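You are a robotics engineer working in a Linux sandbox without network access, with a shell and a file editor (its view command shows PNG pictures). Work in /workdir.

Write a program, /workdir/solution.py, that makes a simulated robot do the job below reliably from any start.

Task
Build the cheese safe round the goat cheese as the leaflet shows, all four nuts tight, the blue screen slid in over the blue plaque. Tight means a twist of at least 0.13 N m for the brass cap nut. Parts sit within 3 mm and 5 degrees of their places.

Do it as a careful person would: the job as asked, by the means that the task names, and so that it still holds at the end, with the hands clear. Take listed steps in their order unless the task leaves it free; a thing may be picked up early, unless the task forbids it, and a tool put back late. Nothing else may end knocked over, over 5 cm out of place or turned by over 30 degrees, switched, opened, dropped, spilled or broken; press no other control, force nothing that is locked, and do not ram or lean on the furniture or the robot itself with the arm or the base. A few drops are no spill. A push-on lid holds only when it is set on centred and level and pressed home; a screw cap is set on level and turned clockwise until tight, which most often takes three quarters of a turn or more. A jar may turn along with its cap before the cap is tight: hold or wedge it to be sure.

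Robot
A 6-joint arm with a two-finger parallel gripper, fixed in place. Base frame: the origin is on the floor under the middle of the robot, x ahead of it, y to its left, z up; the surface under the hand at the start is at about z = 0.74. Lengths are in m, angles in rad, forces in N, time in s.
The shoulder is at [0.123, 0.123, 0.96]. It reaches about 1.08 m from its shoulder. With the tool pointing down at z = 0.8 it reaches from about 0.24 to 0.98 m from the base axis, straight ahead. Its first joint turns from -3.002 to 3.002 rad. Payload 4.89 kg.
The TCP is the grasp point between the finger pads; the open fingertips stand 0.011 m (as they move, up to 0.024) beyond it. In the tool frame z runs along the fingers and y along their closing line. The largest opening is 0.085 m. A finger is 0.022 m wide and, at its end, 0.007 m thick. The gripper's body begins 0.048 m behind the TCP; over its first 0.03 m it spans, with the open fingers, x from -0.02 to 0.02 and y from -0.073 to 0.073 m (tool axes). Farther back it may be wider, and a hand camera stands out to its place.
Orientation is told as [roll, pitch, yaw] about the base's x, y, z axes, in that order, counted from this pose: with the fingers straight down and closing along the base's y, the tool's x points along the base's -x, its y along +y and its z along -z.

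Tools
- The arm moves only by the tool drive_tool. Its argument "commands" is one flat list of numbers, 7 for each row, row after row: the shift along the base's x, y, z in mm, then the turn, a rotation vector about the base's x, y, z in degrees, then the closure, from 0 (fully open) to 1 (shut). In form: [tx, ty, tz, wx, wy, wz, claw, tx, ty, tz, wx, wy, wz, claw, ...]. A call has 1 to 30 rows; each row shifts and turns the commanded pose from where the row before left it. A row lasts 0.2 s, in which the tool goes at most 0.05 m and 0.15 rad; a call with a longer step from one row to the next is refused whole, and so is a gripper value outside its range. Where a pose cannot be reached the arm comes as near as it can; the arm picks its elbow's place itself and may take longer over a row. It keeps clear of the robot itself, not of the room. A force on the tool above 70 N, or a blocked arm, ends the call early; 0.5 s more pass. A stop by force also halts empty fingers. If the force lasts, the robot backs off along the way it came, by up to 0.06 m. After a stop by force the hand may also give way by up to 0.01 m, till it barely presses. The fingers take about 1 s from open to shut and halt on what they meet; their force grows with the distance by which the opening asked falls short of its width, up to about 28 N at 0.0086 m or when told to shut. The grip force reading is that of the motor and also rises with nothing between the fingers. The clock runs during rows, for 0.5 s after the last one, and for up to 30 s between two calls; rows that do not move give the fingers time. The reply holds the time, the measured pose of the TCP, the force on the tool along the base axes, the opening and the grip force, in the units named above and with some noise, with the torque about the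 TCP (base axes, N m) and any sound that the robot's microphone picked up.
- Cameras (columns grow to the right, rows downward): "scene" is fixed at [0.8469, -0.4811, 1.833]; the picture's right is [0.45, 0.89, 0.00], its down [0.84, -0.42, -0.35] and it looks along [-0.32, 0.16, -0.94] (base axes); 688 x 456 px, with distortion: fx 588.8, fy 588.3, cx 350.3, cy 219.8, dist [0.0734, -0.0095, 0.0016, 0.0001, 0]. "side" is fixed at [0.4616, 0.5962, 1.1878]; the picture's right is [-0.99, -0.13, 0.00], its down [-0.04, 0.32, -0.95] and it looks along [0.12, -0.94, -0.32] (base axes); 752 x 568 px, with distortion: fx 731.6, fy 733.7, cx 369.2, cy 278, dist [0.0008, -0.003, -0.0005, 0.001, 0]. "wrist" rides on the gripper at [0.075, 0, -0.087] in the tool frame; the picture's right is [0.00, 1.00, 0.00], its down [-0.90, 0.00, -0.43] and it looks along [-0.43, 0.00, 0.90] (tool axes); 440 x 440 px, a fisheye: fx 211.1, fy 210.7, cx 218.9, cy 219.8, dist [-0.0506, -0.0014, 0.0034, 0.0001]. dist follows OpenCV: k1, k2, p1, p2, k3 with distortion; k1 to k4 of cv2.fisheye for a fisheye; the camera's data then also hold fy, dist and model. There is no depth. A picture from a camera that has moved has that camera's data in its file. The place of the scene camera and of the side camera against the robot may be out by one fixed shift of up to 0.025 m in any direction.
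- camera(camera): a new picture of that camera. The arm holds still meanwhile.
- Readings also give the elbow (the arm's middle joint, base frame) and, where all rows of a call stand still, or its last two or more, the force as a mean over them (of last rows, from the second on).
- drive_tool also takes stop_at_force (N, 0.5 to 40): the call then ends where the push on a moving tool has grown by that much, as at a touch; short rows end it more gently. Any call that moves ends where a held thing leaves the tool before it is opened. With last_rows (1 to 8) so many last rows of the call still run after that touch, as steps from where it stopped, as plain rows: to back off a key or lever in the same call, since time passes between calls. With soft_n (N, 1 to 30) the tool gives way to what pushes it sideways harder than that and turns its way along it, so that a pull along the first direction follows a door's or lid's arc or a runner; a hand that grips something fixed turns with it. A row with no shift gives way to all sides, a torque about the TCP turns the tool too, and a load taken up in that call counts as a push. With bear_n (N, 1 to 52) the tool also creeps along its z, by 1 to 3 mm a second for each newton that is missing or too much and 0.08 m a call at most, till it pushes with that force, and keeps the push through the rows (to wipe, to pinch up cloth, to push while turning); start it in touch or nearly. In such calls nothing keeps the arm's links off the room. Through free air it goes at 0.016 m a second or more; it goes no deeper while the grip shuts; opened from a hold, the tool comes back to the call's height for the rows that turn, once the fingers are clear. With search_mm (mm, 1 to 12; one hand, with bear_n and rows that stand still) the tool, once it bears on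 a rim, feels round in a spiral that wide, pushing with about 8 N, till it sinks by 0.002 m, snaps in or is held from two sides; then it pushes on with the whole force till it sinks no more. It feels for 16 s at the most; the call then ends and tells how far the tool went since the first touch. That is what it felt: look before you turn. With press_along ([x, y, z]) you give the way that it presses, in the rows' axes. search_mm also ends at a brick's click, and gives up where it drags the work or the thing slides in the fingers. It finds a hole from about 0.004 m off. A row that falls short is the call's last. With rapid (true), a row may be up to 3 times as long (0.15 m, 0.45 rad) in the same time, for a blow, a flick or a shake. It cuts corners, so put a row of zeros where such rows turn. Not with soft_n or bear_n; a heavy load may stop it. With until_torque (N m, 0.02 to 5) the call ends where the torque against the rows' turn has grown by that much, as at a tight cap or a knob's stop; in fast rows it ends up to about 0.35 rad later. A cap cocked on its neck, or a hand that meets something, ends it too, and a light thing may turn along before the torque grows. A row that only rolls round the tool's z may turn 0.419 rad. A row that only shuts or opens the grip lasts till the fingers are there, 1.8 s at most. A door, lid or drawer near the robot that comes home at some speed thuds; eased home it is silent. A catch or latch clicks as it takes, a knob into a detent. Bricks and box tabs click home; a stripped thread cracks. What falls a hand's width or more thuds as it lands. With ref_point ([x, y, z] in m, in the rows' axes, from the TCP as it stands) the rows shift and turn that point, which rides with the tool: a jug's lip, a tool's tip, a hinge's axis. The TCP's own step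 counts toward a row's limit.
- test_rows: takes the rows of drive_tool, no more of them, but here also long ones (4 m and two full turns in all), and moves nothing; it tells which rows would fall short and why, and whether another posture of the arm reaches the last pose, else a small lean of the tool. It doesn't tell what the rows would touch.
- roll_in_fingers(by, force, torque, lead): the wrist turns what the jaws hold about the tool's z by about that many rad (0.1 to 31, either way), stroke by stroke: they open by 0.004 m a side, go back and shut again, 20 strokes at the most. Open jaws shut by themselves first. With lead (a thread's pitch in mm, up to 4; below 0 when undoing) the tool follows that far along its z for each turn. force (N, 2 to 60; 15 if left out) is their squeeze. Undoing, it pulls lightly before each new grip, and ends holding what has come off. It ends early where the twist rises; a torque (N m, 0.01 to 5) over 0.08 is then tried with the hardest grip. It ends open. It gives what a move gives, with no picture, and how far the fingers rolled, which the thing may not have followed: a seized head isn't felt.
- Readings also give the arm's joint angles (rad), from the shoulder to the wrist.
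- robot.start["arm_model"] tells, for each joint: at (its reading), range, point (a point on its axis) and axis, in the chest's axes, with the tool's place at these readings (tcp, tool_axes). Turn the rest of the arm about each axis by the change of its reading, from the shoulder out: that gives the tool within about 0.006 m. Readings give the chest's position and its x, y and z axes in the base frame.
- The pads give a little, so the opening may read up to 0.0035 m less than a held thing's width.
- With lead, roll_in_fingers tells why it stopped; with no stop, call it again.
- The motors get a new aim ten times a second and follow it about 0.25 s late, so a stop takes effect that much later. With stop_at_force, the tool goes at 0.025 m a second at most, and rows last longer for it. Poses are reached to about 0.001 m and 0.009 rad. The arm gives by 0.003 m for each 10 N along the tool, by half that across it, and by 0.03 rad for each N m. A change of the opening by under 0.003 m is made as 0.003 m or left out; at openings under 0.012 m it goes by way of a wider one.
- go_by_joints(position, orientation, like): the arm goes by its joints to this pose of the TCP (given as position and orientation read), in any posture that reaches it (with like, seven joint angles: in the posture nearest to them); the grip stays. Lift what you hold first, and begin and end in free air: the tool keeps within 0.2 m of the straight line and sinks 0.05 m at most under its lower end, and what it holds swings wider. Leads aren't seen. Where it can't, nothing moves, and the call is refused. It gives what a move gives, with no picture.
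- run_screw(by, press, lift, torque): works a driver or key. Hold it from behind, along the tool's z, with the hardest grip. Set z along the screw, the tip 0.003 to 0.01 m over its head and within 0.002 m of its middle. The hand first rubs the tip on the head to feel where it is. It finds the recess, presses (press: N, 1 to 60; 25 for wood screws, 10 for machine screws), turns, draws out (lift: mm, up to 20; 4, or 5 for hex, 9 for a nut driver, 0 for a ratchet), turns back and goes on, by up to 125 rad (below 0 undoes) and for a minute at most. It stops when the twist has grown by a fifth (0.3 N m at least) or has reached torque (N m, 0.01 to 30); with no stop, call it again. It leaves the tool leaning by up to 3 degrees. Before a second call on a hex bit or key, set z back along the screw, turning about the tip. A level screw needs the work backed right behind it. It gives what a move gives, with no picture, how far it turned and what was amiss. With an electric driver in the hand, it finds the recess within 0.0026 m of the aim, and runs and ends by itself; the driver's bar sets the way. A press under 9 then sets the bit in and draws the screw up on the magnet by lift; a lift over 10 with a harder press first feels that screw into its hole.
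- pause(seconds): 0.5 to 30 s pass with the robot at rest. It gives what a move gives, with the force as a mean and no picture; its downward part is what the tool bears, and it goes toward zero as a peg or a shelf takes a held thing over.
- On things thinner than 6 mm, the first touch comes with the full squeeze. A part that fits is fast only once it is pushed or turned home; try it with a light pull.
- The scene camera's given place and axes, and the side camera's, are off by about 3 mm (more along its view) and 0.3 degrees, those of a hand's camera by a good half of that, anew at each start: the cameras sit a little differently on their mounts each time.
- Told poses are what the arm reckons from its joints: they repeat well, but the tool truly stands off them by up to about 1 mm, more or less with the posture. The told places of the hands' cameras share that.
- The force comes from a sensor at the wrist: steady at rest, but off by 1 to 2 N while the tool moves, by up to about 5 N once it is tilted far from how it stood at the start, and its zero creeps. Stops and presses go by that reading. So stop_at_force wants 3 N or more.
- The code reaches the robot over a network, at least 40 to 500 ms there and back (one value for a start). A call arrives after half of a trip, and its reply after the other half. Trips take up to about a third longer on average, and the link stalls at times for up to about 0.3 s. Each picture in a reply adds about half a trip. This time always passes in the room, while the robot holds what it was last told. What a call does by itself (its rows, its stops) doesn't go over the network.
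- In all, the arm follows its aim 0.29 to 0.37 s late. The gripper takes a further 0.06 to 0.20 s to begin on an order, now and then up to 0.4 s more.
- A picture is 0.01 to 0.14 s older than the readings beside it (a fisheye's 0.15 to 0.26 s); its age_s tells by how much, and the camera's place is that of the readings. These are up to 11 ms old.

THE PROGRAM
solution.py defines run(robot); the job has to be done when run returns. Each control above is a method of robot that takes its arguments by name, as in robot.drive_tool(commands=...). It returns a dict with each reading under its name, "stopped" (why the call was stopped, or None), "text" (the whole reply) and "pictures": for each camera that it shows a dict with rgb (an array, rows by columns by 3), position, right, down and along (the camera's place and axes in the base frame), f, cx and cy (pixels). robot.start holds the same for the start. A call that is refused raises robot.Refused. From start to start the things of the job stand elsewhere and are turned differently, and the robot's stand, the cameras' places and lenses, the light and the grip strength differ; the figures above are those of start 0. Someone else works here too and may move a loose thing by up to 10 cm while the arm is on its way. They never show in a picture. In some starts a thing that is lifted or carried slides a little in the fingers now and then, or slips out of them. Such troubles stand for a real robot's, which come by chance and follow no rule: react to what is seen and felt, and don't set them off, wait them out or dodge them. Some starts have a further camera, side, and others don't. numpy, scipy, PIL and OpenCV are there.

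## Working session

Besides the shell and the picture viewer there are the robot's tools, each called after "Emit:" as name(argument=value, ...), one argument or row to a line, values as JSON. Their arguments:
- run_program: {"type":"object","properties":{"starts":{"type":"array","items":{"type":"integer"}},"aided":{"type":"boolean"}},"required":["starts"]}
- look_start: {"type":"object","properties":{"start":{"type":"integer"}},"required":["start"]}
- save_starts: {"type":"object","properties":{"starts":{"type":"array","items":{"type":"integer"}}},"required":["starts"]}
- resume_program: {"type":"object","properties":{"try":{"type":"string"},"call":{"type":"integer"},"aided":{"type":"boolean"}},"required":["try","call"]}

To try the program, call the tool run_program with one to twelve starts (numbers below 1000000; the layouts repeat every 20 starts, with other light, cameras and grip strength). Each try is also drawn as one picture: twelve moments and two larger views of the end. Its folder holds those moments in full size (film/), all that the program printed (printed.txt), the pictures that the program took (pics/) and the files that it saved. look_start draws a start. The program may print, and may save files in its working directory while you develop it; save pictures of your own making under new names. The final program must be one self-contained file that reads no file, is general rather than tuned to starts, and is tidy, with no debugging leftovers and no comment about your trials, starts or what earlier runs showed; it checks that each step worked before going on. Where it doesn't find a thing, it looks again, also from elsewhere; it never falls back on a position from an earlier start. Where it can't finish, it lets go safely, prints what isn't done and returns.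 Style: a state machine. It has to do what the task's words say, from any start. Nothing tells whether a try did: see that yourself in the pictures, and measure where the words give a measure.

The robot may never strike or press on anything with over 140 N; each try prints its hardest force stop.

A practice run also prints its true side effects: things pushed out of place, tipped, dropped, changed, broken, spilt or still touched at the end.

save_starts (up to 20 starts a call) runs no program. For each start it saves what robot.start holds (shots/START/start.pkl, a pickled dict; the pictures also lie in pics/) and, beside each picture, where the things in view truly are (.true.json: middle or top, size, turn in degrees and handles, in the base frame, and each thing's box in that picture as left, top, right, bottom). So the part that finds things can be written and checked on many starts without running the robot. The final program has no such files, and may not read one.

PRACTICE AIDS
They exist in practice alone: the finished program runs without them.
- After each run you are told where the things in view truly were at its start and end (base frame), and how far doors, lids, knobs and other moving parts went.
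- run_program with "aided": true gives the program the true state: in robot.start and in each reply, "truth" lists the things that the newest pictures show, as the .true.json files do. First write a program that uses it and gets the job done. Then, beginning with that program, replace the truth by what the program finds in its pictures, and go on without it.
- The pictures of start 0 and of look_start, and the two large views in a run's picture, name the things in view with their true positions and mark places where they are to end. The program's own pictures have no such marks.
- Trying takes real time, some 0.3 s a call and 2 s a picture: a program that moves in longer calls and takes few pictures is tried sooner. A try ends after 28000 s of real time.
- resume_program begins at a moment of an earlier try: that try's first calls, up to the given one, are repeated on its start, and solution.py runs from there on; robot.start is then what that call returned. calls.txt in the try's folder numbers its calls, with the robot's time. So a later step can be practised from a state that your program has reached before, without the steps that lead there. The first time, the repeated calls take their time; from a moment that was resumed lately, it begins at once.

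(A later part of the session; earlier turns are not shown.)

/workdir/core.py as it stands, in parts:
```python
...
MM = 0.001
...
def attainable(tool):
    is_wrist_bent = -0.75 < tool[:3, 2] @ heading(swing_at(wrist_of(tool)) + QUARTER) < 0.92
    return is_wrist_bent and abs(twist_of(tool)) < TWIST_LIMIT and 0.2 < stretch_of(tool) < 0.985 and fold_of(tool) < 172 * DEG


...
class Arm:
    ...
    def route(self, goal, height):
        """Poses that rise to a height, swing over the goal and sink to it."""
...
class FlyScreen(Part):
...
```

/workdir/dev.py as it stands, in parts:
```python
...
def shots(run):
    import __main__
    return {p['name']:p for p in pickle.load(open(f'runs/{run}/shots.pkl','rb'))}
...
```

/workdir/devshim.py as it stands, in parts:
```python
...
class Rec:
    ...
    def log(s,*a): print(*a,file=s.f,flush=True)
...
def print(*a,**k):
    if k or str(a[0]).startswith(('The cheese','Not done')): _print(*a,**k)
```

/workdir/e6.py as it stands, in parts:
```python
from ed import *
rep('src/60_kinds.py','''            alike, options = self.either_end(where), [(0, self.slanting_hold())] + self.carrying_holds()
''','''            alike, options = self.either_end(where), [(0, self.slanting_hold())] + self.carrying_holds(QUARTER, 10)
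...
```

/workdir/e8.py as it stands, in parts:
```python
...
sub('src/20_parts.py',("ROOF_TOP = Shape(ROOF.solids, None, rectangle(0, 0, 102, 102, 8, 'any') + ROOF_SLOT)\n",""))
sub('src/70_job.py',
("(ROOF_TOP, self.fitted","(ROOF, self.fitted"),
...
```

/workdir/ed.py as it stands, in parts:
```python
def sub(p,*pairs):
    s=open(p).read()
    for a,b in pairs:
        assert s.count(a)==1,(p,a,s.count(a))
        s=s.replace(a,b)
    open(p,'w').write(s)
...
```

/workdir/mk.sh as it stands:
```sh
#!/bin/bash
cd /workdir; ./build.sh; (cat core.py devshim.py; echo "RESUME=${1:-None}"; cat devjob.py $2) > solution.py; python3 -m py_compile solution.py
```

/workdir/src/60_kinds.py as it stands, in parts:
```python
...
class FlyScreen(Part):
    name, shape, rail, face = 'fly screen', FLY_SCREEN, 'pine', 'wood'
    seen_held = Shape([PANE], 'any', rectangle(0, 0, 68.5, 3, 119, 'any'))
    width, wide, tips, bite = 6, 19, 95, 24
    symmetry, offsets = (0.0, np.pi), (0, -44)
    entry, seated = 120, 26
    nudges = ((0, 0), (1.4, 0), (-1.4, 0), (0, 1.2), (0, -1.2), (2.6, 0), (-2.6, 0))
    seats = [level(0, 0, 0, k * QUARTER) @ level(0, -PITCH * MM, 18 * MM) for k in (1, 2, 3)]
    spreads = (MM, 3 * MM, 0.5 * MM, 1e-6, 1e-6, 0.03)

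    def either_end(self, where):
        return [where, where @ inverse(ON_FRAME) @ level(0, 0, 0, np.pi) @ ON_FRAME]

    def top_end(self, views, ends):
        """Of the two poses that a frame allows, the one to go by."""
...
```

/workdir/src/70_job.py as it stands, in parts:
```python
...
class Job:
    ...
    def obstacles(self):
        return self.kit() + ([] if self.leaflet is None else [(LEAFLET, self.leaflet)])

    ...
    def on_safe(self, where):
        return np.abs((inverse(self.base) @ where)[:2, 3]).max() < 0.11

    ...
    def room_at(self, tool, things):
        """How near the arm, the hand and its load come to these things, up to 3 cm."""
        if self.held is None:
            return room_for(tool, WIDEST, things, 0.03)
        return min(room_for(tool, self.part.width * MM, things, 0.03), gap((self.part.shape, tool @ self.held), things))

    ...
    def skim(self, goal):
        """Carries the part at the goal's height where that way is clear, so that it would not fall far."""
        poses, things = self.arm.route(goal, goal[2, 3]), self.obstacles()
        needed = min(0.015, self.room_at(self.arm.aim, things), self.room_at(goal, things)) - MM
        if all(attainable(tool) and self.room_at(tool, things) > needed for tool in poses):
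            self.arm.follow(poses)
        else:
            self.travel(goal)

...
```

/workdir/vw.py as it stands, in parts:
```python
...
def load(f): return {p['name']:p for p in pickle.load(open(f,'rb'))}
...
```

```bash
cd /workdir; sed -n 352,600p runs/061_start508/log.txt | grep -v "^== \(CHOOSE\|LOCATE\|APPROACH\|GRASP\|LIFT\)" | cut -c1-170 | awk 'NR<28 || NR>70'; cat runs/061_start508/printed.txt | tail -30 | cut -c1-250
```

```text
  #276 drive 3 z 775.2 F [-0.18, 0.72, 0.03] w 18.1 31.1 
  #278 drive 7 z 809.8 F [0.1, 0.9, -3.6] w 18.1 30.1 
== ALIGN:roof call 279 t 635
  #280 drive 21 z 969.0 F [0.1, 0.2, -3.2] w 18.1 31.0 
   SLID roof ALIGN #281 (-0.1 -0.2 5.2 | 1 -1 1) True true-est (array([ 0.03, -0.11,  0.19]), 0)
   track #281 0.0 [0. 0. 0.] true-est [-0.06  0.42]
  #282 drive 2 z 968.8 F [-0.3, 0.8, -3.1] w 18.1 30.6 
  #283 drive 11 3.5 z 938.1 F [0.0, 0.9, -2.9] w 18.1 30.2 
   track #284 0.0 [0. 0. 0.] true-est [-0.06  0.42]
  #285 drive 2 z 937.5 F [-0.1, 1.0, -2.7] w 18.1 30.7 
  #286 drive 2 z 937.7 F [0.0, 0.4, -3.2] w 18.1 30.5 
  #287 drive 2 z 938.0 F [-0.1, 0.5, -3.6] w 18.1 31.2 
  #288 drive 2 z 937.0 F [0.0, 0.2, -3.1] w 18.1 31.1 
== INSERT:roof call 288 t 653
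  #289 drive 22 3.5 z 918.4 F [-0.2, 0.7, -2.7] w 18.1 31.0 stopped in row 21: touch
   lower roof 1.8
== RELEASE:roof call 289 t 658
  #290 drive 3 z 918.4 F [-0.46, 0.83, -0.65] w 30.3 0.1 
  #291 drive 7 z 958.8 F [-0.4, 0.6, -1.1] w 30.3 0.0 
== VERIFY:roof call 291 t 662
  #292 drive 7 z 999.4 F [-0.2, 0.8, -1.1] w 30.3 0.0 
   seen roof #293 [0.88, 0.88, 0.38, 0.22] (0.7 0.3 1.6 | -0 0 2) true [0.44 1.01 1.1 ]
  #294 drive 16 z 964.1 F [-0.3, 1.0, -0.9] w 30.3 0.1 
  #296 drive 15 z 801.5 F [-1.0, 0.3, 0.0] w 36.3 0.1 
  #298 drive 7 6 z 768.2 F [-0.4, 0.4, 0.2] w 36.3 0.2 
  #299 drive 3 z 768.3 F [-0.39, 0.71, -0.25] w 18.9 31.2 
  #301 drive 7 z 803.3 F [-0.4, 0.7, -1.3] w 18.9 30.8 
  #343 drive 18 z 963.3 F [-0.8, 0.3, -0.8] w 35.9 0.0 
  #345 drive 14 z 800.3 F [-0.7, 0.4, -0.3] w 35.9 0.0 
  #347 drive 7 6 z 767.0 F [-0.3, 0.4, -0.3] w 35.9 0.1 
  #348 drive 3 z 767.0 F [-0.47, 0.28, 0.02] w 18.9 31.1 
  #350 drive 7 z 801.8 F [-0.3, 0.8, -1.2] w 18.9 30.7 
== ALIGN:nut call 351 t 798
  #352 drive 18 z 963.9 F [0.0, 0.5, -0.9] w 18.9 30.6 
   track #353 0.93 [-0.29 -0.24  0.  ] true-est [-0.02 -0.24]
  #354 drive 2 z 963.8 F [0.0, 0.0, -0.6] w 18.9 31.1 
  #355 drive 13 3.5 z 926.6 F [0.1, 0.8, -0.5] w 18.9 31.5 
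   track #356 1.0 [-0.16  0.1   0.  ] true-est [-0.14 -0.38]
  #357 drive 2 z 926.6 F [0.3, 0.5, -0.7] w 18.9 31.2 
  #358 drive 2 z 925.2 F [-0.3, 0.5, -0.7] w 18.9 30.7 
== INSERT:nut call 358 t 811
  #359 drive 2 3.5 z 922.0 F [-0.5, 0.4, -0.6] w 18.9 30.7 
  #360 drive 14 3.5 z 918.4 F [-0.1, 0.9, -3.3] w 18.9 30.8 stopped in row 5: touch
   lower nut 5.2
== RELEASE:nut call 360 t 814
  #361 drive 3 z 918.4 F [-0.38, 0.63, -0.76] w 28.9 0.1 
== FASTEN:nut call 361 t 815
  #362 roll_  24 15 0.2 0.8 z 917.8 F [-0.29, 0.71, -0.33] w 28.9 0.0 fingers rolled: 18.326 | strokes: 7
  #363 roll_  24 15 0.2 0.8 z 916.0 F [-0.09, 0.7, -0.83] w 28.5 0.0 fingers rolled: 15.708 | strokes: 6
  #364 roll_  24 15 0.2 0.8 z 915.8 F [-0.16, 0.67, -0.58] w 28.5 0.1 fingers rolled: 3.56 | strokes: 4 | stopped: the twist at the wrist rose to the torque asked for
  #365 drive 3 z 915.8 F [-0.2, 0.66, -0.61] w 28.5 0.0 
  #366 drive 7 z 956.0 F [0.2, 0.3, -0.9] w 28.5 0.1 
  #367 drive 8 z 999.4 F [-0.3, 0.7, -0.6] w 28.5 0.1 
   track #368 0.99 [ 0.92 -2.31  0.  ] true-est [1.28 0.22]
  #369 drive 15 z 964.2 F [-0.1, 0.7, -0.3] w 28.5 0.0 
  #371 drive 14 z 800.9 F [0.0, 0.4, 0.2] w 36.3 0.0 
  #373 drive 7 6 z 766.7 F [-0.3, 0.5, 0.0] w 36.3 0.0 
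  #374 drive 3 z 766.9 F [-0.17, 0.58, -0.05] w 18.5 30.5 
  #376 drive 7 z 801.8 F [-0.2, -0.2, -1.4] w 18.5 30.5 
== ALIGN:nut call 377 t 998
  #378 drive 19 z 963.1 F [0.1, 0.3, -1.1] w 18.5 30.7 
   track #379 0.86 [-0.29  0.05  0.  ] true-est [ 1.19 -0.07]
  #380 drive 2 z 963.0 F [-0.1, 0.6, -0.9] w 18.5 30.7 
  #381 drive 13 3.5 z 925.1 F [0.0, 0.6, -0.6] w 18.5 30.8 
   track #382 0.98 [-0.15  0.45  0.  ] true-est [ 0.73 -0.16]
  #383 drive 2 z 926.3 F [-0.5, 0.4, -0.8] w 18.5 30.5 
== INSERT:nut call 383 t 1010
  #384 drive 2 3.5 z 921.7 F [-0.3, 0.8, -0.8] w 18.5 30.5 
  #385 drive 14 3.5 z 918.5 F [-0.2, 0.6, 0.5] w 18.1 30.7 stopped in row 4: touch
   lower nut 5.5
== RELEASE:nut call 385 t 1013
  #386 drive 3 z 918.5 F [0.23, 0.77, -0.05] w 28.5 0.0 
== FASTEN:nut call 386 t 1014
  #387 drive 2 z 918.5 F [0.2, 0.9, -0.1] w 28.5 0.1 
  #388 drive 2 z 918.6 F [0.1, 0.8, -0.2] w 28.5 0.2 
  #389 roll_  24 15 0.2 0.8 z 918.1 F [0.13, 0.53, -0.57] w 28.5 0.0 fingers rolled: 18.151 | strokes: 7
  #390 roll_  24 15 0.2 0.8 z 916.6 F [0.06, 0.26, -0.85] w 28.5 0.0 fingers rolled: 15.708 | strokes: 6
  #391 roll_  24 15 0.2 0.8 z 915.8 F [0.12, -0.01, -0.46] w 28.5 0.1 fingers rolled: 4.485 | strokes: 4 | stopped: the twist at the wrist rose to the torque asked for
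  #392 drive 3 z 915.8 F [0.11, 0.0, -0.45] w 28.5 0.1 
  #393 drive 7 z 956.3 F [0.4, 0.2, -1.0] w 28.5 0.0 
  #394 drive 8 z 999.4 F [0.7, -0.3, -0.9] w 28.5 0.0 
   track #395 1.0 [-0.22 -1.22  0.  ] true-est [ 1.9  -0.54]
  #396 drive 16 z 964.1 F [0.6, 0.9, -0.3] w 28.5 0.0 
  #398 drive 14 z 800.6 F [0.2, 0.2, -0.5] w 36.3 0.0 
  #400 drive 7 6 z 767.2 F [0.2, 0.4, -0.5] w 36.3 0.0 
  #401 drive 3 z 767.4 F [-0.1, 0.56, -0.37] w 18.9 30.6 
  #403 drive 7 z 802.3 F [0.5, 0.2, -1.4] w 18.9 31.1 
== ALIGN:nut call 404 t 1202
  #405 drive 28 z 964.2 F [0.4, 0.4, -1.2] w 18.9 30.6 
   track #406 0.99 [ 0.35 -0.75  0.  ] true-est [ 2.69 -0.29]
  #407 drive 2 z 963.9 F [0.7, 0.4, -1.0] w 18.9 30.8 
  #408 drive 13 3.5 z 926.0 F [0.1, 0.4, -0.3] w 18.9 30.6 
   track #409 0.9 [ 0.23 -0.1   0.  ] true-est [ 2.82 -0.08]
== INSERT:nut call 409 t 1213
  #410 drive 2 3.5 z 921.7 F [0.4, 0.5, -0.7] w 18.9 30.5 
  #411 drive 14 3.5 z 919.5 F [0.9, 0.4, -0.1] w 18.1 30.9 stopped in row 5: touch
   lower nut 5.9
== RELEASE:nut call 411 t 1216
  #412 drive 3 z 919.5 F [0.38, 0.45, -0.34] w 28.5 0.2 
== FASTEN:nut call 412 t 1218
  #413 roll_  24 15 0.2 0.8 z 918.1 F [0.12, 0.07, -0.58] w 28.5 0.1 fingers rolled: 19.548 | strokes: 7
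  #414 roll_  24 15 0.2 0.8 z 916.0 F [0.31, 0.46, -0.47] w 28.5 0.1 fingers rolled: 15.708 | strokes: 6
  #415 roll_  24 15 0.2 0.8 z 916.5 F [0.02, 0.39, -0.74] w 27.8 0.0 fingers rolled: 2.286 | strokes: 3 | stopped: the twist at the wrist rose to the torque asked for
  #416 drive 3 z 916.5 F [0.03, 0.33, -0.77] w 27.8 0.0 
  #417 drive 7 z 956.6 F [-0.1, 0.4, -0.7] w 28.1 0.1 
  #418 drive 9 z 999.6 F [0.0, 0.4, -1.1] w 27.8 0.0 
   track #419 0.92 [-0.65 -0.81  0.  ] true-est [1.54 0.17]
  #420 drive 21 z 965.2 F [0.0, 0.8, -0.5] w 28.1 0.0 
  #422 drive 13 z 800.8 F [0.0, 0.0, -0.3] w 36.6 0.1 
  #424 drive 7 6 z 767.3 F [0.0, 0.5, -0.5] w 36.6 0.1 
  #425 drive 3 z 767.3 F [0.33, 0.67, -0.48] w 18.5 30.7 
  #427 drive 7 z 802.3 F [-0.1, 0.0, -1.4] w 18.5 30.3 
== ALIGN:nut call 428 t 1392
  #429 drive 28 z 963.1 F [0.4, 0.2, -1.2] w 18.5 30.4 
   track #430 0.94 [0.4  0.18 0.  ] true-est [1.41 0.59]
  #431 drive 2 z 963.2 F [0.1, 0.7, -1.1] w 18.5 30.3 
  #432 drive 13 3.5 z 926.4 F [0.1, 0.5, -0.6] w 18.5 31.1 
   track #433 0.94 [-0.34  0.12  0.  ] true-est [1.24 0.27]
  #434 drive 2 z 926.4 F [0.2, 0.6, -0.9] w 18.5 30.5 
== INSERT:nut call 434 t 1405
  #435 drive 2 3.5 z 921.6 F [0.4, 0.2, -1.2] w 18.5 30.5 
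  #436 drive 14 3.5 z 919.3 F [-2.4, -1.1, -5.1] w 18.1 30.5 stopped in row 3: touch
   lower nut 6.0
== RELEASE:nut call 436 t 1408
  #437 drive 3 z 921.2 F [-0.17, 0.25, -0.9] w 28.5 0.1 
== FASTEN:nut call 437 t 1410
  #438 drive 2 z 918.1 F [0.1, 0.3, -0.5] w 28.5 0.0 
  #439 drive 2 z 918.1 F [-0.1, 0.0, -0.9] w 28.5 0.1 
  #440 drive 2 z 918.1 F [-0.2, 0.3, -0.8] w 28.5 0.0 
  #441 roll_  24 15 0.2 0.8 z 916.0 F [0.15, 0.17, -1.17] w 28.5 0.0 fingers rolled: 17.104 | strokes: 6
  #442 roll_  24 15 0.2 0.8 z 915.5 F [-0.16, 0.3, -1.25] w 28.5 0.1 fingers rolled: 15.708 | strokes: 6
  #443 roll_  24 15 0.2 0.8 z 915.3 F [0.01, 0.64, -1.1] w 27.8 0.1 fingers rolled: 5.184 | strokes: 4 | stopped: the twist at the wrist rose to the torque asked for
  #444 drive 3 z 915.3 F [0.01, 0.61, -1.05] w 27.8 0.1 
  #445 drive 7 z 955.0 F [-0.5, 0.9, -1.5] w 27.8 0.1 
  #446 drive 8 z 999.3 F [-0.7, 0.7, -0.9] w 27.8 0.1 
   track #447 0.9 [-0.27 -2.09  0.  ] true-est [2.28 0.73]
  #448 drive 14 z 963.7 F [-0.4, 0.3, -0.9] w 27.8 0.1 
  #450 drive 3 z 947.0 F [0.0, 0.3, -0.8] w 18.9 0.1 
  #452 drive 10 6 z 901.3 F [-0.3, 0.5, -0.3] w 18.9 0.0 
  #453 drive 3 z 901.4 F [-0.42, 0.42, -0.59] w 5.9 29.6 
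  #455 drive 7 z 936.5 F [-0.5, 0.5, -1.4] w 5.9 28.7 
== ALIGN:blue screen call 456 t 1589
  #457 drive 25 z 1106.0 F [-0.2, 0.4, -0.9] w 5.9 29.1 
   track #458 0.96 [-0.48  0.05  0.  ] true-est [2.17 0.26]
  #459 drive 2 z 1106.0 F [0.1, 0.3, -1.4] w 5.9 29.3 
  #460 drive 20 3.5 z 1048.1 F [-0.2, 0.6, -0.8] w 5.9 29.9 
   track #461 1.0 [0.2  0.03 0.  ] true-est [2.17 0.46]
== SLIDE_IN:blue screen call 461 t 1602
  #462 drive 23 3.5 z 1025.0 F [0.1, 0.1, -0.5] w 5.9 29.8 
  #463 drive 30 3.5 z 937.4 F [-0.6, 0.5, -0.8] w 5.9 29.2 
  #464 drive 5 3.5 z 923.6 F [-0.2, 0.3, -1.1] w 5.9 29.4 
  #465 drive 14 3.5 z 914.4 F [-0.6, 1.0, -0.1] w 5.9 29.3 stopped in row 12: touch
   lower blue screen -0.2
== RELEASE:blue screen call 465 t 1620
  #466 drive 3 z 914.4 F [-0.36, 0.62, -0.54] w 18.1 0.0 
  #467 drive 7 z 954.4 F [-0.6, 0.8, -0.9] w 18.1 0.1 
== VERIFY:blue screen call 467 t 1624
  #468 drive 8 z 998.9 F [-0.6, 0.5, -1.0] w 18.1 0.0 
   track #469 0.96 [-0.31 -0.53  0.  ] true-est [1.65 0.08]
   seen blue screen #469 [0.84, 0.84, 0.38, 0.38] (0.2 -0.1 -0.9 | 0 0 -0) true [-0.61 -1.01  0.6 ]
== FINISH: call 469 t 1626
  #470 drive 10 z 1079.0 F [-0.2, 0.7, -1.0] w 18.1 0.1 
The cheese safe is built.
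```

```bash
cd /workdir; cat devshim.py | head -60; cat > t51.py <<'E'
import pickle,sys,numpy as np
for r in sys.argv[1:]:
    S=pickle.load(open(f'runs/{r}/shots.pkl','rb')); out=[]
    for s in S:
        T={x['name']:x for x in s.get('truth',[])}
        if 'dry goat cheese' in T and 'cheese safe base' in T:
            c,b=T['dry goat cheese'],T['cheese safe base']
            d=(np.array(c['centre'])-b['centre'])[:2]*1000
            if np.abs(d).max()<20 and c['centre'][2]<0.776: out.append((s['n'] if 'n' in s else None,s.get('part'),d.round().tolist(),np.round(np.array(b['centre'][:2])*1000).tolist(),b['yaw']))
    print(r); p=None
    for o in out:
        if o[2:]!=p: print('  ',o)
        p=o[2:]
E
python3 t51.py 061_start508 061_start509 061_start510 | cut -c1-120
```

```text
# ================================================================ DEV
import pickle, time
np.set_printoptions(suppress=True, linewidth=200, precision=2)
class Rec:
    def __init__(s, robot):
        s.r=robot; s.start=robot.start; s.Refused=robot.Refused; s.shots=[]; s.n=0; s.last=robot.start; s.truth=list(robot.start.get('truth',[])); s.tag=''
        s.f=open('log.txt','w')
    def log(s,*a): print(*a,file=s.f,flush=True)
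    def __getattr__(s,name):
        def call(**kw):
            s.n+=1
            r=getattr(s.r,name)(**kw)
            if name=='camera':
                p=dict(r['pictures'][kw['camera']]); p['name']='%d'%s.n; p['tag']=s.tag; p['read']={k:v for k,v in r.items() if k!='pictures'}; p['width']=s.last['gripper_width']; p['last']={k:v for k,v in s.last.items() if k!='pictures'}
                s.shots.append(p)
                if 'truth' in r: s.truth=r['truth']
            elif name!='test_rows':
                s.last=r
                c=kw.get('commands'); o={k:v for k,v in kw.items() if k!='commands'}
                extra=' | '.join(l for l in r['text'].split('\n') if not l.startswith(('time','position','orientation','force:','ft_torque','gripper_','joint','elbow','chest','truth','mean force')))
                extra=extra.replace("the force on the tool changed by as much as was asked; the commanded pose now lies on the row's line, as far along as the tool got",'touch')
                s.log('  #%d'%s.n,name[:5],len(c)//7 if c else '',*o.values(),'z %.1f'%(r['position'][2]*1000),'F',r.get('mean force',r['force']),'w %.1f'%(r['gripper_width']*1000),r['gripper_force'],extra[:500])
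            return r
        return call
    def save(s): pickle.dump(s.shots,open('shots.pkl','wb'))
def tp(x): return level(x['centre'][0],x['centre'][1],x['foot_top_z'][0],x['yaw']*DEG)

_print=print
def print(*a,**k):
    if k or str(a[0]).startswith(('The cheese','Not done')): _print(*a,**k)
061_start508
061_start509
061_start510
```

```bash
cd /workdir; sed -i "s/s.get('truth',\[\])/s['read'].get('truth',[])/; s/s\['n'\] if 'n' in s else None/s['name']/" t51.py; python3 t51.py 061_start508 061_start509 061_start510 061_start511 | cut -c1-120
```

```text
061_start508
   ('176', 'cheese', [0.0, 0.0], [429.0, 105.0], -98.0)
   ('181', 'cheese', [0.0, -1.0], [429.0, 105.0], -98.0)
   ('368', 'nut', [1.0, 1.0], [428.0, 105.0], -98.0)
   ('395', 'nut', [1.0, 2.0], [428.0, 105.0], -98.0)
   ('419', 'nut', [1.0, 1.0], [426.0, 106.0], -97.0)
   ('447', 'nut', [1.0, 1.0], [425.0, 107.0], -98.0)
   ('469', 'blue screen', [2.0, 1.0], [424.0, 107.0], -98.0)
061_start509
   ('148', 'cheese', [0.0, 1.0], [511.0, -374.0], -147.0)
   ('278', 'nut', [0.0, 0.0], [512.0, -373.0], -147.0)
   ('332', 'nut', [0.0, 1.0], [512.0, -374.0], -147.0)
061_start510
   ('196', 'cheese', [0.0, 0.0], [424.0, 176.0], 82.0)
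   ('361', 'nut', [-1.0, 1.0], [425.0, 175.0], 82.0)
   ('387', 'nut', [-1.0, 1.0], [424.0, 175.0], 82.0)
   ('415', 'nut', [-1.0, 1.0], [424.0, 174.0], 82.0)
061_start511
   ('164', 'cheese', [-1.0, 0.0], [522.0, -341.0], -147.0)
   ('290', 'nut', [0.0, 0.0], [521.0, -341.0], -147.0)
   ('315', 'nut', [-1.0, 0.0], [521.0, -341.0], -147.0)
   ('339', 'nut', [-1.0, 0.0], [521.0, -342.0], -147.0)
   ('364', 'nut', [-1.0, 1.0], [521.0, -342.0], -147.0)
```

```bash
cd /workdir; cat ed.py; python3 - <<'E'
from ed import *
sub('src/70_job.py',
("""        poses, things = self.arm.route(goal, goal[2, 3]), self.obstacles()
        needed = min(0.015, self.room_at(self.arm.aim, things), self.room_at(goal, things)) - MM
        if all(attainable(tool) and self.room_at(tool, things) > needed for tool in poses):""",
"""        poses, things = self.arm.route(goal, goal[2, 3]), self.obstacles()
        needed = min(0.015, self.room_at(self.arm.aim, things), self.room_at(goal, things)) - MM
        if needed > 5 * MM and all(attainable(tool) and self.room_at(tool, things) > needed for tool in poses):"""))
sub('src/60_kinds.py',("    entry, seated = 120, 26\n","    entry, seated = 120, 80\n"))
E
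grep -n "seated" src/*.py | cut -c1-170; sed -n 1,77p src/20_parts.py
```

```text
def sub(p,*pairs):
    s=open(p).read()
    for a,b in pairs:
        assert s.count(a)==1,(p,a,s.count(a))
        s=s.replace(a,b)
    open(p,'w').write(s)
def cut(p,a,b,new):
    s=open(p).read(); i=s.index(a); j=s.index(b,i); open(p,'w').write(s[:i]+new+s[j:])
def rep(p,a,b): sub(p,(a,b))
src/60_kinds.py:33:    seated = 2.2        # the height over its seat at which it counts as put in
src/60_kinds.py:119:    entry, seated = 0, 26
src/60_kinds.py:138:    entry, seated = 120, 80
src/60_kinds.py:191:    entry, seated, is_watched = 16, 3, True
src/60_kinds.py:202:    entry, seated = 8, 7
src/70_job.py:365:        return self.height() < self.part.seated
src/70_job.py:622:            if not is_free and self.height() < self.part.seated:

# ---------------------------------------------------------------- the kit (mm, each part from the middle of its underside)

TABLE = 0.74
PITCH = 80
CORNERS = ((-1, -1), (1, -1), (1, 1), (-1, 1))
RACK_SLOTS = (-57, -19, 19, 57)

BOARD = box((-104, 104), (-104, 104), (0, 18))
RODS = [box((i * PITCH - 2.5, i * PITCH + 2.5), (j * PITCH - 2.5, j * PITCH + 2.5), (18, 154)) for i, j in CORNERS]
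BASE = Shape([BOARD], 'wood', rectangle(0, 0, 50.1, 50.1, 19, 'straw'))
BASE_TOP = Shape([BOARD], 'wood', BASE.marks, outline_from=17)
BASE_WITH_RODS = Shape([BOARD] + RODS)

POST_TOP = ((-15, -15), (15, -15), (15, -4), (10.5, -4), (10.5, 4), (15, 4),
            (15, 15), (4, 15), (4, 10.5), (-4, 10.5), (-4, 15), (-15, 15))
POST_BODY = [box((-15, 15), (-15, 15), (0, 124))]
POST_BLANK = Shape(POST_BODY, 'wood', circle(0, 0, 3.4, 124, 'dark') + rectangle(0, 0, 15, 15, 124, 'any'))
POST = Shape(POST_BODY, 'wood', circle(0, 0, 3.4, 124, 'dark') * 2 + polygon(POST_TOP, 124, 'any'))
LOG = Shape([box((-62, 62), (-15, 15), (-15, 15))], 'any', rectangle(0, 0, 62, 15, 15, 'any'), outline_from=-16)
ON_LOG = pose(turn=(0, QUARTER, 0)) @ pose(-POST.middle)  # a lying post's pose from its middle

PANE = box((-68.5, 68.5), (-3, 3), (0, 119))
TAB = box((-24, 24), (-3, 3), (119, 158))
FLY_SCREEN = Shape([PANE], None, rectangle(0, 0, 68.5, 3, 119, 'wood'))
BLUE_SCREEN = Shape([PANE, TAB], None, rectangle(0, 0, 68.5, 3, 119, 'blue') + rectangle(0, 0, 14, 3, 158, 'blue')[::2])
STILE = Shape([box((54.5, 68.5), (-3, 3), (0, 119))], 'any')
FRAME = Shape([box((-68.5, 68.5), (-59.5, 59.5), (-3, 3))], 'any', rectangle(0, 0, 54.5, 45.5, 3, 'any'))
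ON_FRAME = pose((0, 59.5 * MM, 0), (QUARTER, 0, 0))  # a screen's pose from the middle of its frame, face up
RACK = Shape([box((-80, 80), (-75, 75), (0, 32))], 'dark')

HANDLE = Solid([(i * x * MM, j * 9 * MM, z * MM) for i, j in CORNERS for x, z in ((38, 8), (33, 31), (28, 35))])
ROOF_SLOT = rectangle(0, -PITCH, 69.5, 4, 8, 'dark')
ROOF = Shape([box((-102, 102), (-102, 102), (0, 8)), HANDLE], 'wood', ROOF_SLOT)

NUT = Shape([turned((9.2, 0), (9.2, 18), (5, 20.4), (1, 21))], 'brass')
CHEESE = Shape([turned((24.7, 0), (27.2, 4), (27.2, 29), (24.7, 33))], 'any')
CHEESE_ON_STRAW = Shape([turned((25.2, 0), (27.7, 4), (27.7, 29), (25.2, 33))], 'blue')
TABLE_TOP = Shape([box((-681, 681), (-360, 360), (-120, 0))], None, rectangle(0, 0, 681, 360, 0, 'pale'))
LEAFLET = Shape([prism(212, ((-96, 0), (-96, 3), (92, 266), (97, 0)))])
LEAFLET_FACE = Shape([prism(210, ((-96, 3), (92, 266), (96, 262)))], 'pale')


# ---------------------------------------------------------------- the robot (the hand in the tool's frame)

MOUNT = pose((0.0751, 0, -0.0872)) @ pose(turn=(0, -0.445, 0)) @ pose(turn=(0, 0, QUARTER))
WIDEST = 0.085


def fingertip(opening):
    """How far the fingertips stand beyond the TCP at this opening."""
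    return -0.033 + np.sqrt(0.057 ** 2 - (opening / 2 - 0.006) ** 2)


def gripper_shape(opening):
    return gripper_of(round(opening / MM))


@functools.cache
def gripper_of(millimetres):
    half, tip = millimetres / 2, fingertip(millimetres * MM) / MM

    def plate(side, half_x, outline):
        return prism(half_x, [(side * y, z) for y, z in outline])

    solids = [box((-20, 20), (-40, 40), (-100, -46))]
    for side in (-1, 1):
        solids += [
            plate(side, 11, [(half, tip), (half + 7, tip), (half + 13, tip - 7), (half + 13, tip - 42), (half, tip - 42)]),
            plate(side, 19.5, [(half + 1, tip - 38), (half + 13, tip - 38), (19, -70), (6, -70)]),
            plate(side, 14, [(half + 13, tip - 42), (half + 28, tip - 43), (61 + half / 3.5, -62 - half / 3),
                             (61 + half / 3.5, -95), (30, -95)])]
    return Shape(solids)


STAND = Shape([box((-150, 150), (-150, 150), (0, 900))])
WRIST = Shape([turned((39, -98), (45, -240), corners=10), box((-55, -30), (-17, 17), (-125, -80)), box((38, 97), (-14, 14), (-125, -81))])
```

```bash
cd /workdir; cat src/10_geometry.py | sed -n 1,208p
```

```text
import contextlib
import copy
import enum
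import functools
import itertools

import cv2
import numpy as np
from scipy import ndimage, sparse
from scipy.spatial import ConvexHull
from scipy.spatial.transform import Rotation

MM = 0.001
DEG = np.pi / 180
QUARTER = np.pi / 2
UP = np.array([0.0, 0.0, 1.0])


# ---------------------------------------------------------------- rigid poses (4 x 4)

def pose(place=(0, 0, 0), turn=(0, 0, 0)):
    """The pose with this origin and this rotation vector."""
    matrix = np.eye(4)
    matrix[:3, :3] = cv2.Rodrigues(np.array(turn, float))[0]
    matrix[:3, 3] = place
    return matrix


def level(x, y, z, yaw=0.0):
    return pose((x, y, z), (0, 0, yaw))


def inverse(matrix):
    result = np.eye(4)
    result[:3, :3] = matrix[:3, :3].T
    result[:3, 3] = -matrix[:3, :3].T @ matrix[:3, 3]
    return result


def carry(matrix, points):
    return np.asarray(points, float) @ matrix[:3, :3].T + matrix[:3, 3]


def shifted(matrix, by):
    return pose(by) @ matrix


def turn_of(matrix):
    return Rotation.from_matrix(matrix[:3, :3]).as_rotvec()


def yaw_of(matrix):
    """The heading of a pose's y axis less a quarter turn; holds for the tool pointing down too."""
    return np.arctan2(-matrix[0, 1], matrix[1, 1])


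def tilt_of(matrix):
    return np.arccos(np.clip(matrix[2, 2], -1, 1))


def is_upright(matrix):
    return tilt_of(matrix) < 5 * DEG


def wrap(angle, period=2 * np.pi):
    return (angle + period / 2) % period - period / 2


def bearing(place):
    return np.arctan2(place[1], place[0])


def heading(angle):
    return np.array([np.cos(angle), np.sin(angle), 0.0])


def unit(vectors):
    return vectors / (np.linalg.norm(vectors, axis=-1, keepdims=True) + 1e-12)


def apart(a, b):
    """The distance of two poses in plan view."""
    return np.linalg.norm(a[:2, 3] - b[:2, 3])


DOWN = pose(turn=(0, np.pi, 0))


def tool_down(place, yaw):
    return level(*place, yaw) @ DOWN


# ---------------------------------------------------------------- shapes

class Solid:
    """A convex body: its bounding planes and its edges."""

    def __init__(self, points):
        self.points = np.asarray(points, float)
        hull = ConvexHull(self.points)
        self.planes, face = np.unique(np.round(hull.equations, 7) + 0.0, axis=0, return_inverse=True)
        face = face.ravel()
        ends, sides = [], []
        for i, j in itertools.product(range(len(face)), range(3)):
            other = hull.neighbors[i, j]
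            if other > i and face[i] != face[other]:
                ends.append(self.points[np.delete(hull.simplices[i], j)])
                sides.append((face[i], face[other]))
        self.ends, self.sides = np.array(ends), np.array(sides)

    def outline(self, eye):
        """The edges that bound the body as seen from the eye."""
        front = self.planes[:, :3] @ eye + self.planes[:, 3] > 0
        return self.ends[front[self.sides[:, 0]] != front[self.sides[:, 1]]]

    def hides(self, eye, points, grow=0.0):
        """Which of the lines from the eye to these points pass through the body."""
        start = self.planes[:, :3] @ eye + self.planes[:, 3] - grow
        slope = (points - eye) @ self.planes[:, :3].T
        cut = -start / np.where(np.abs(slope) < 1e-12, 1e-12, slope)
        enter = np.where(slope < 0, cut, 0).max(axis=1)
        leave = np.where(slope >= 0, cut, 1).min(axis=1)
        return enter < np.minimum(leave, 1)

    def distance(self, points):
        """A lower bound of the points' distances from the body, negative inside."""
        return (points @ self.planes[:, :3].T + self.planes[:, 3]).max(axis=1)


def box(xs, ys, zs):
    """A box between these limits, in mm."""
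    return Solid(np.array(list(itertools.product(xs, ys, zs))) * MM)


def prism(half, outline):
    """A body of (y, z) corners that reaches this far to either side along x, in mm."""
    return Solid(np.array([(x, y, z) for x in (-half, half) for y, z in outline]) * MM)


def turned(*rings, corners=16):
    """A body of revolution from (radius, height) pairs, in mm."""
    angles = np.arange(corners) * 2 * np.pi / corners
    return Solid(np.array([(r * np.cos(a), r * np.sin(a), z) for r, z in rings for a in angles]) * MM)


def polygon(corners, z, contrast):
    """Edges round a level patch whose corners run anticlockwise, in mm."""
    points = np.array([(x, y, z) for x, y in corners]) * MM
    return [(a, b, contrast) for a, b in zip(points, np.roll(points, -1, axis=0))]


def rectangle(x, y, half_x, half_y, z, contrast):
    signs = ((-1, -1), (1, -1), (1, 1), (-1, 1))
    return polygon([(x + i * half_x, y + j * half_y) for i, j in signs], z, contrast)


def circle(x, y, radius, z, contrast):
    angles = np.arange(12) * np.pi / 6
    return polygon(zip(x + 1.03 * radius * np.cos(angles), y + 1.03 * radius * np.sin(angles)), z, contrast)


class Shape:
    """Convex bodies, the contrast of their outline from some height (mm) up, and further edges on their top faces."""

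    def __init__(self, solids, contrast=None, marks=(), outline_from=-1):
        self.solids, self.contrast, self.marks, self.outline_from = solids, contrast, list(marks), outline_from * MM
        self.points = np.vstack([solid.points for solid in solids])
        self.middle = (self.points.min(axis=0) + self.points.max(axis=0)) / 2
        self.radius = np.linalg.norm(self.points - self.middle, axis=1).max()

    def wire(self):
        """Points along all edges."""
        return np.vstack([np.linspace(a, b, int(np.linalg.norm(b - a) / (7 * MM)) + 2) for solid in self.solids for a, b in solid.ends])


def distances(points, things):
    """Lower bounds of the points' distances from the nearest of these (shape, pose) pairs."""
    return np.min([solid.distance(carry(inverse(where), points)) for shape, where in things for solid in shape.solids], axis=0)


def gap(thing, others, enough=0.03):
    """The least distance from a (shape, pose) to any of the others, as far as it is under enough."""
    least = enough
    for other in others:
        if np.linalg.norm(carry(thing[1], thing[0].middle) - carry(other[1], other[0].middle)) < thing[0].radius + other[0].radius + least:
            for (shape, where), (against, there) in ((thing, other), (other, thing)):
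                points = carry(inverse(there) @ where, shape.wire)
                points = points[np.linalg.norm(points - against.middle, axis=1) < against.radius + enough]
                if len(points):
                    least = min(least, *(solid.distance(points).min() for solid in against.solids))
    return least


# ---------------------------------------------------------------- ways over a grid

def cheapest_ways(costs, starts):
    """For each cell of a grid over x, y and heading, the cost of the cheapest way to it and the cell before it on that way.

    The heading wraps round, and changes only along with the place.
    """
    cells = np.arange(costs.size).reshape(costs.shape)
    steps = [step for step in itertools.product((-1, 0, 1), repeat=3) if any(step[:2])]
    targets = np.column_stack([np.roll(cells, step, (0, 1, 2)).ravel() for step in steps])
    weights = costs.ravel()[targets] * np.linalg.norm(steps, axis=1)
    weights[cells[0].ravel()] = weights[cells[:, -1].ravel()] = np.inf
    graph = sparse.csr_matrix((weights.ravel(), targets.ravel(), np.arange(costs.size + 1) * len(steps)))
    return sparse.csgraph.dijkstra(graph, indices=starts, return_predecessors=True, min_only=True)[:2]
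```

```bash
cd /workdir; python3 - <<'E'
from ed import *
sub('src/70_job.py',
("""        if needed > 5 * MM and all(attainable(tool) and self.room_at(tool, things) > needed for tool in poses):""",
"""        if needed > 0 and not self.on_safe(self.arm.aim) and all(attainable(tool) and self.room_at(tool, things) > needed for tool in poses):"""),
("""Carries the part at the goal's height where that way is clear, so that it would not fall far.""",
"""Carries the part low where that way is clear, so that it would not fall far. From the safe it goes straight up first."""))
E
cat > x10.py <<'E'
FlyScreen.seated=26
E
./mk.sh "('061_start505',492)" x10.py; grep -n "call 492\|call 452" runs/061_start505/log.txt; sed -n 1,3p runs/061_start505/calls.txt; sed -n 450,454p runs/061_start505/calls.txt | cut -c1-100
```

```text
569:== SLIDE_IN:blue screen call 452 t 1651
626:== PARK:blue screen call 492 t 1746
1 3.3 s drive_tool
2 3.6 s camera
3 7.0 s drive_tool
450 1649.6 s drive_tool
451 1649.9 s camera
452 1651.4 s drive_tool
453 1657.0 s drive_tool
454 1663.8 s drive_tool
```

Emit:
resume_program(
  try="061_start505",
  call=492,
  aided=true,
)

```text
start 505: the program ran to its end; ended at 1807 s after 23 calls; force stops 0; side effects: none; picture: runs/062_start505/film.png
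truly, at the start (base frame, m): cheese safe base middle [0.507, -0.387, 0.817], turned 131.0 degrees; grooved post middle [0.631, -0.29, 0.802], turned 116.0 degrees; grooved post middle [0.669, -0.499, 0.802], turned -132.0 degrees; grooved post middle [0.883, -0.216, 0.802], turned 47.0 degrees; grooved post middle [0.708, -0.295, 0.802], turned 80.0 degrees; fly screen middle [0.698, -0.16, 0.805], turned -21.0 degrees; fly screen middle [0.711, -0.124, 0.805], turned -21.0 degrees; fly screen middle [0.725, -0.089, 0.805], turned -21.0 degrees; blue sliding screen middle [0.738, -0.053, 0.824], turned -21.0 degrees; slotted roof board middle [0.352, -0.585, 0.758], turned -134.0 degrees; dry goat cheese middle [0.122, -0.713, 0.756], turned 175.0 degrees; brass cap nut middle [0.344, -0.301, 0.751], turned -90.0 degrees; brass cap nut middle [0.556, -0.605, 0.751], turned 113.0 degrees; brass cap nut middle [0.212, -0.524, 0.751], turned -26.0 degrees; brass cap nut middle [0.463, -0.667, 0.751], turned -50.0 degrees
truly, at the end (base frame, m): cheese safe base middle [0.504, -0.384, 0.817], turned 131.0 degrees; grooved post middle [0.496, -0.497, 0.816], turned 41.0 degrees; grooved post middle [0.513, -0.271, 0.816], turned -141.0 degrees; grooved post middle [0.391, -0.376, 0.816], turned -49.0 degrees; grooved post middle [0.617, -0.393, 0.816], turned 130.0 degrees; fly screen middle [0.444, -0.436, 0.818], turned -49.0 degrees; fly screen middle [0.451, -0.324, 0.818], turned -139.0 degrees; fly screen middle [0.556, -0.445, 0.818], turned -139.0 degrees; blue sliding screen middle [0.564, -0.332, 0.837], turned -49.0 degrees; slotted roof board middle [0.504, -0.383, 0.896], turned 131.0 degrees; dry goat cheese middle [0.506, -0.385, 0.774], turned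 -144.0 degrees; brass cap nut middle [0.496, -0.497, 0.898], turned -136.0 degrees; brass cap nut middle [0.392, -0.376, 0.898], turned -65.0 degrees; brass cap nut middle [0.617, -0.392, 0.898], turned 11.0 degrees; brass cap nut middle [0.513, -0.271, 0.898], turned 65.0 degrees; leaflet middle [0.769, -0.591, 0.873], turned -134.0 degrees
The cheese safe is built.
```

```bash
cd /workdir; python3 t51.py 061_start505 062_start505 | cut -c1-120; grep -E "RETRY|lower|seen" runs/062_start505/log.txt | cut -c1-150; python3 - <<'E'
import pickle,glob,numpy as np
for r in sorted(glob.glob('/workdir/runs/06[01]*')):
    S=pickle.load(open(r+'/shots.pkl','rb')); out=[]
    for s in S:
        T={x['name']:x for x in s['read'].get('truth',[])}
        if 'dry goat cheese' in T and 'cheese safe base' in T:
            c,b=T['dry goat cheese'],T['cheese safe base']
            d=(np.array(c['centre'])-b['centre'])[:2]*1000
            if np.abs(d).max()<20 and c['centre'][2]<0.776: out.append((d.round(),np.array(b['centre'][:2])*1000,s['part']))
    if out: print(r[-12:],out[0][0],out[-1][0],(out[-1][1]-out[0][1]).round(),out[-1][2])
E
```

```text
061_start505
   ('203', 'cheese', [2.0, -1.0], [506.0, -385.0], 131.0)
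   ('291', 'fly screen', [1.0, 0.0], [506.0, -386.0], 131.0)
   ('315', 'fly screen', [1.0, -1.0], [506.0, -386.0], 131.0)
   ('364', 'nut', [1.0, 0.0], [506.0, -387.0], 131.0)
   ('388', 'nut', [2.0, -1.0], [505.0, -385.0], 131.0)
   ('413', 'nut', [2.0, 0.0], [505.0, -385.0], 130.0)
   ('437', 'nut', [2.0, -1.0], [504.0, -384.0], 131.0)
062_start505
   ('498', 'blue screen', [2.0, -1.0], [504.0, -384.0], 131.0)
   lower blue screen -0.0
   seen blue screen #514 [0.87, 0.85, 0.34, 0.39] (0.1 -0.0 -1.0 | 0 0 0) true [ 0.31 -0.87 -1.07]Traceback (most recent call last):
  File "<stdin>", line 9, in <module>
KeyError: 'part'
```

```bash
cd /workdir; python3 - <<'E'
import pickle,glob,numpy as np
for r in sorted(glob.glob('/workdir/runs/06[01]*')):
    S=pickle.load(open(r+'/shots.pkl','rb')); out=[]
    for s in S:
        T={x['name']:x for x in s['read'].get('truth',[])}
        if 'dry goat cheese' in T and 'cheese safe base' in T:
            c,b=T['dry goat cheese'],T['cheese safe base']
            d=(np.array(c['centre'])-b['centre'])[:2]*1000
            if np.abs(d).max()<20 and c['centre'][2]<0.776: out.append((d.round(),np.array(b['centre'][:2])*1000,s.get('part')))
    if out: print(r[-12:],out[0][0],out[-1][0],(out[-1][1]-out[0][1]).round(),out[-1][2], [l.split('] ',1)[1].strip() for l in open(r+'/log.txt') if 'seen cheese' in l][-1])
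E
```

```text
060_start500 [0. 1.] [0. 0.] [1. 4.] blue screen (-1.7 -0.4 0.0 | 0 -0 0) true [-1.18  1.14 -0.81]
060_start501 [ 0. -1.] [-1.  0.] [-1.  0.] blue screen (0.4 -0.8 -0.0 | -0 -0 0) true [ 0.47 -0.25  0.91]
060_start502 [0. 0.] [1. 1.] [-2.  0.] blue screen (-0.1 -0.1 0.0 | 0 -0 0) true [-0.48  0.01  0.69]
060_start503 [0. 0.] [-1.  0.] [-1.  2.] blue screen (-0.9 -0.6 -0.0 | 0 -0 -0) true [-0.94 -1.1  -0.89]
060_start512 [0. 1.] [1. 0.] [-2.  4.] blue screen (-0.5 0.9 -0.0 | -0 -0 -0) true [ 0.03 -0.2   0.78]
060_start513 [1. 0.] [0. 0.] [0. 1.] blue screen (0.3 0.1 -0.0 | -0 -0 0) true [0.16 0.73 0.87]
060_start514 [0. 0.] [ 0. -1.] [0. 2.] blue screen (-0.0 -0.1 0.0 | 0 -0 -0) true [ 0.33  0.73 -1.31]
060_start515 [-1.  1.] [-1.  1.] [-2.  1.] blue screen (-1.4 0.5 0.0 | -0 -0 -0) true [-0.99  0.56 -0.59]
060_start516 [ 2. -4.] [1. 1.] [0. 1.] blue screen (-0.5 0.6 0.0 | -0 -0 0) true [-0.5  -0.01  0.08]
060_start517 [1. 1.] [0. 0.] [2. 3.] blue screen (-0.8 1.1 0.0 | -0 0 -0) true [-0.34  1.14  0.26]
060_start518 [1. 0.] [0. 0.] [4. 1.] blue screen (-0.0 0.5 -0.0 | 0 -0 0) true [-0.75 -0.14 -0.05]
060_start519 [0. 1.] [3. 1.] [-13.   3.] blue screen (-1.1 0.3 -0.0 | -0 -0 0) true [-0.77  0.55  1.42]
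061_start504 [1. 0.] [0. 0.] [2. 1.] blue screen (0.1 0.3 -0.0 | -0 -0 0) true [ 0.55  0.41 -0.5 ]
061_start505 [ 2. -1.] [ 2. -1.] [-2.  1.] blue screen (1.6 1.0 -0.0 | 0 0 -0) true [ 2.18  1.4  -1.57]
061_start506 [ 1. -1.] [ 0. -1.] [1. 2.] blue screen (0.7 0.2 -0.0 | -0 -0 -0) true [ 1.1   0.66 -1.33]
061_start507 [0. 0.] [-1.  0.] [1. 1.] blue screen (-0.4 -0.0 -0.0 | 0 -0 0) true [0.11 0.02 0.45]
061_start508 [0. 0.] [2. 1.] [-5.  2.] blue screen (-0.7 -0.3 -0.0 | 0 -0 0) true [-0.02 -0.57  0.1 ]
061_start509 [0. 1.] [0. 1.] [1. 0.] blue screen (-0.4 0.6 -0.0 | -0 -0 0) true [-1.2   0.48  0.14]
061_start510 [0. 0.] [-1.  1.] [ 0. -2.] blue screen (0.2 0.5 -0.0 | -0 -0 -0) true [ 0.02  0.55 -0.44]
061_start511 [-1.  0.] [-1.  1.] [-1. -1.] blue screen (-0.1 -0.8 0.0 | 0 -0 -0) true [ 0.17 -0.81 -0.04]
061_start616 [0. 1.] [-1.  1.] [2. 0.] blue screen (-0.8 -0.2 0.0 | 0 0 -0) true [-0.41 -0.28 -0.81]
061_start617 [0. 1.] [-1.  0.] [1. 2.] blue screen (-1.0 -0.4 0.0 | -0 -0 0) true [-0.73  1.05  0.46]
061_start618 [0. 1.] [0. 1.] [1. 0.] blue screen (-0.5 0.3 -0.0 | -0 -0 0) true [-0.42  0.38 -0.22]
061_start619 [1. 0.] [0. 0.] [0. 1.] blue screen (-0.2 0.4 -0.0 | 0 -0 0) true [-0.04  1.09 -0.51]
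```

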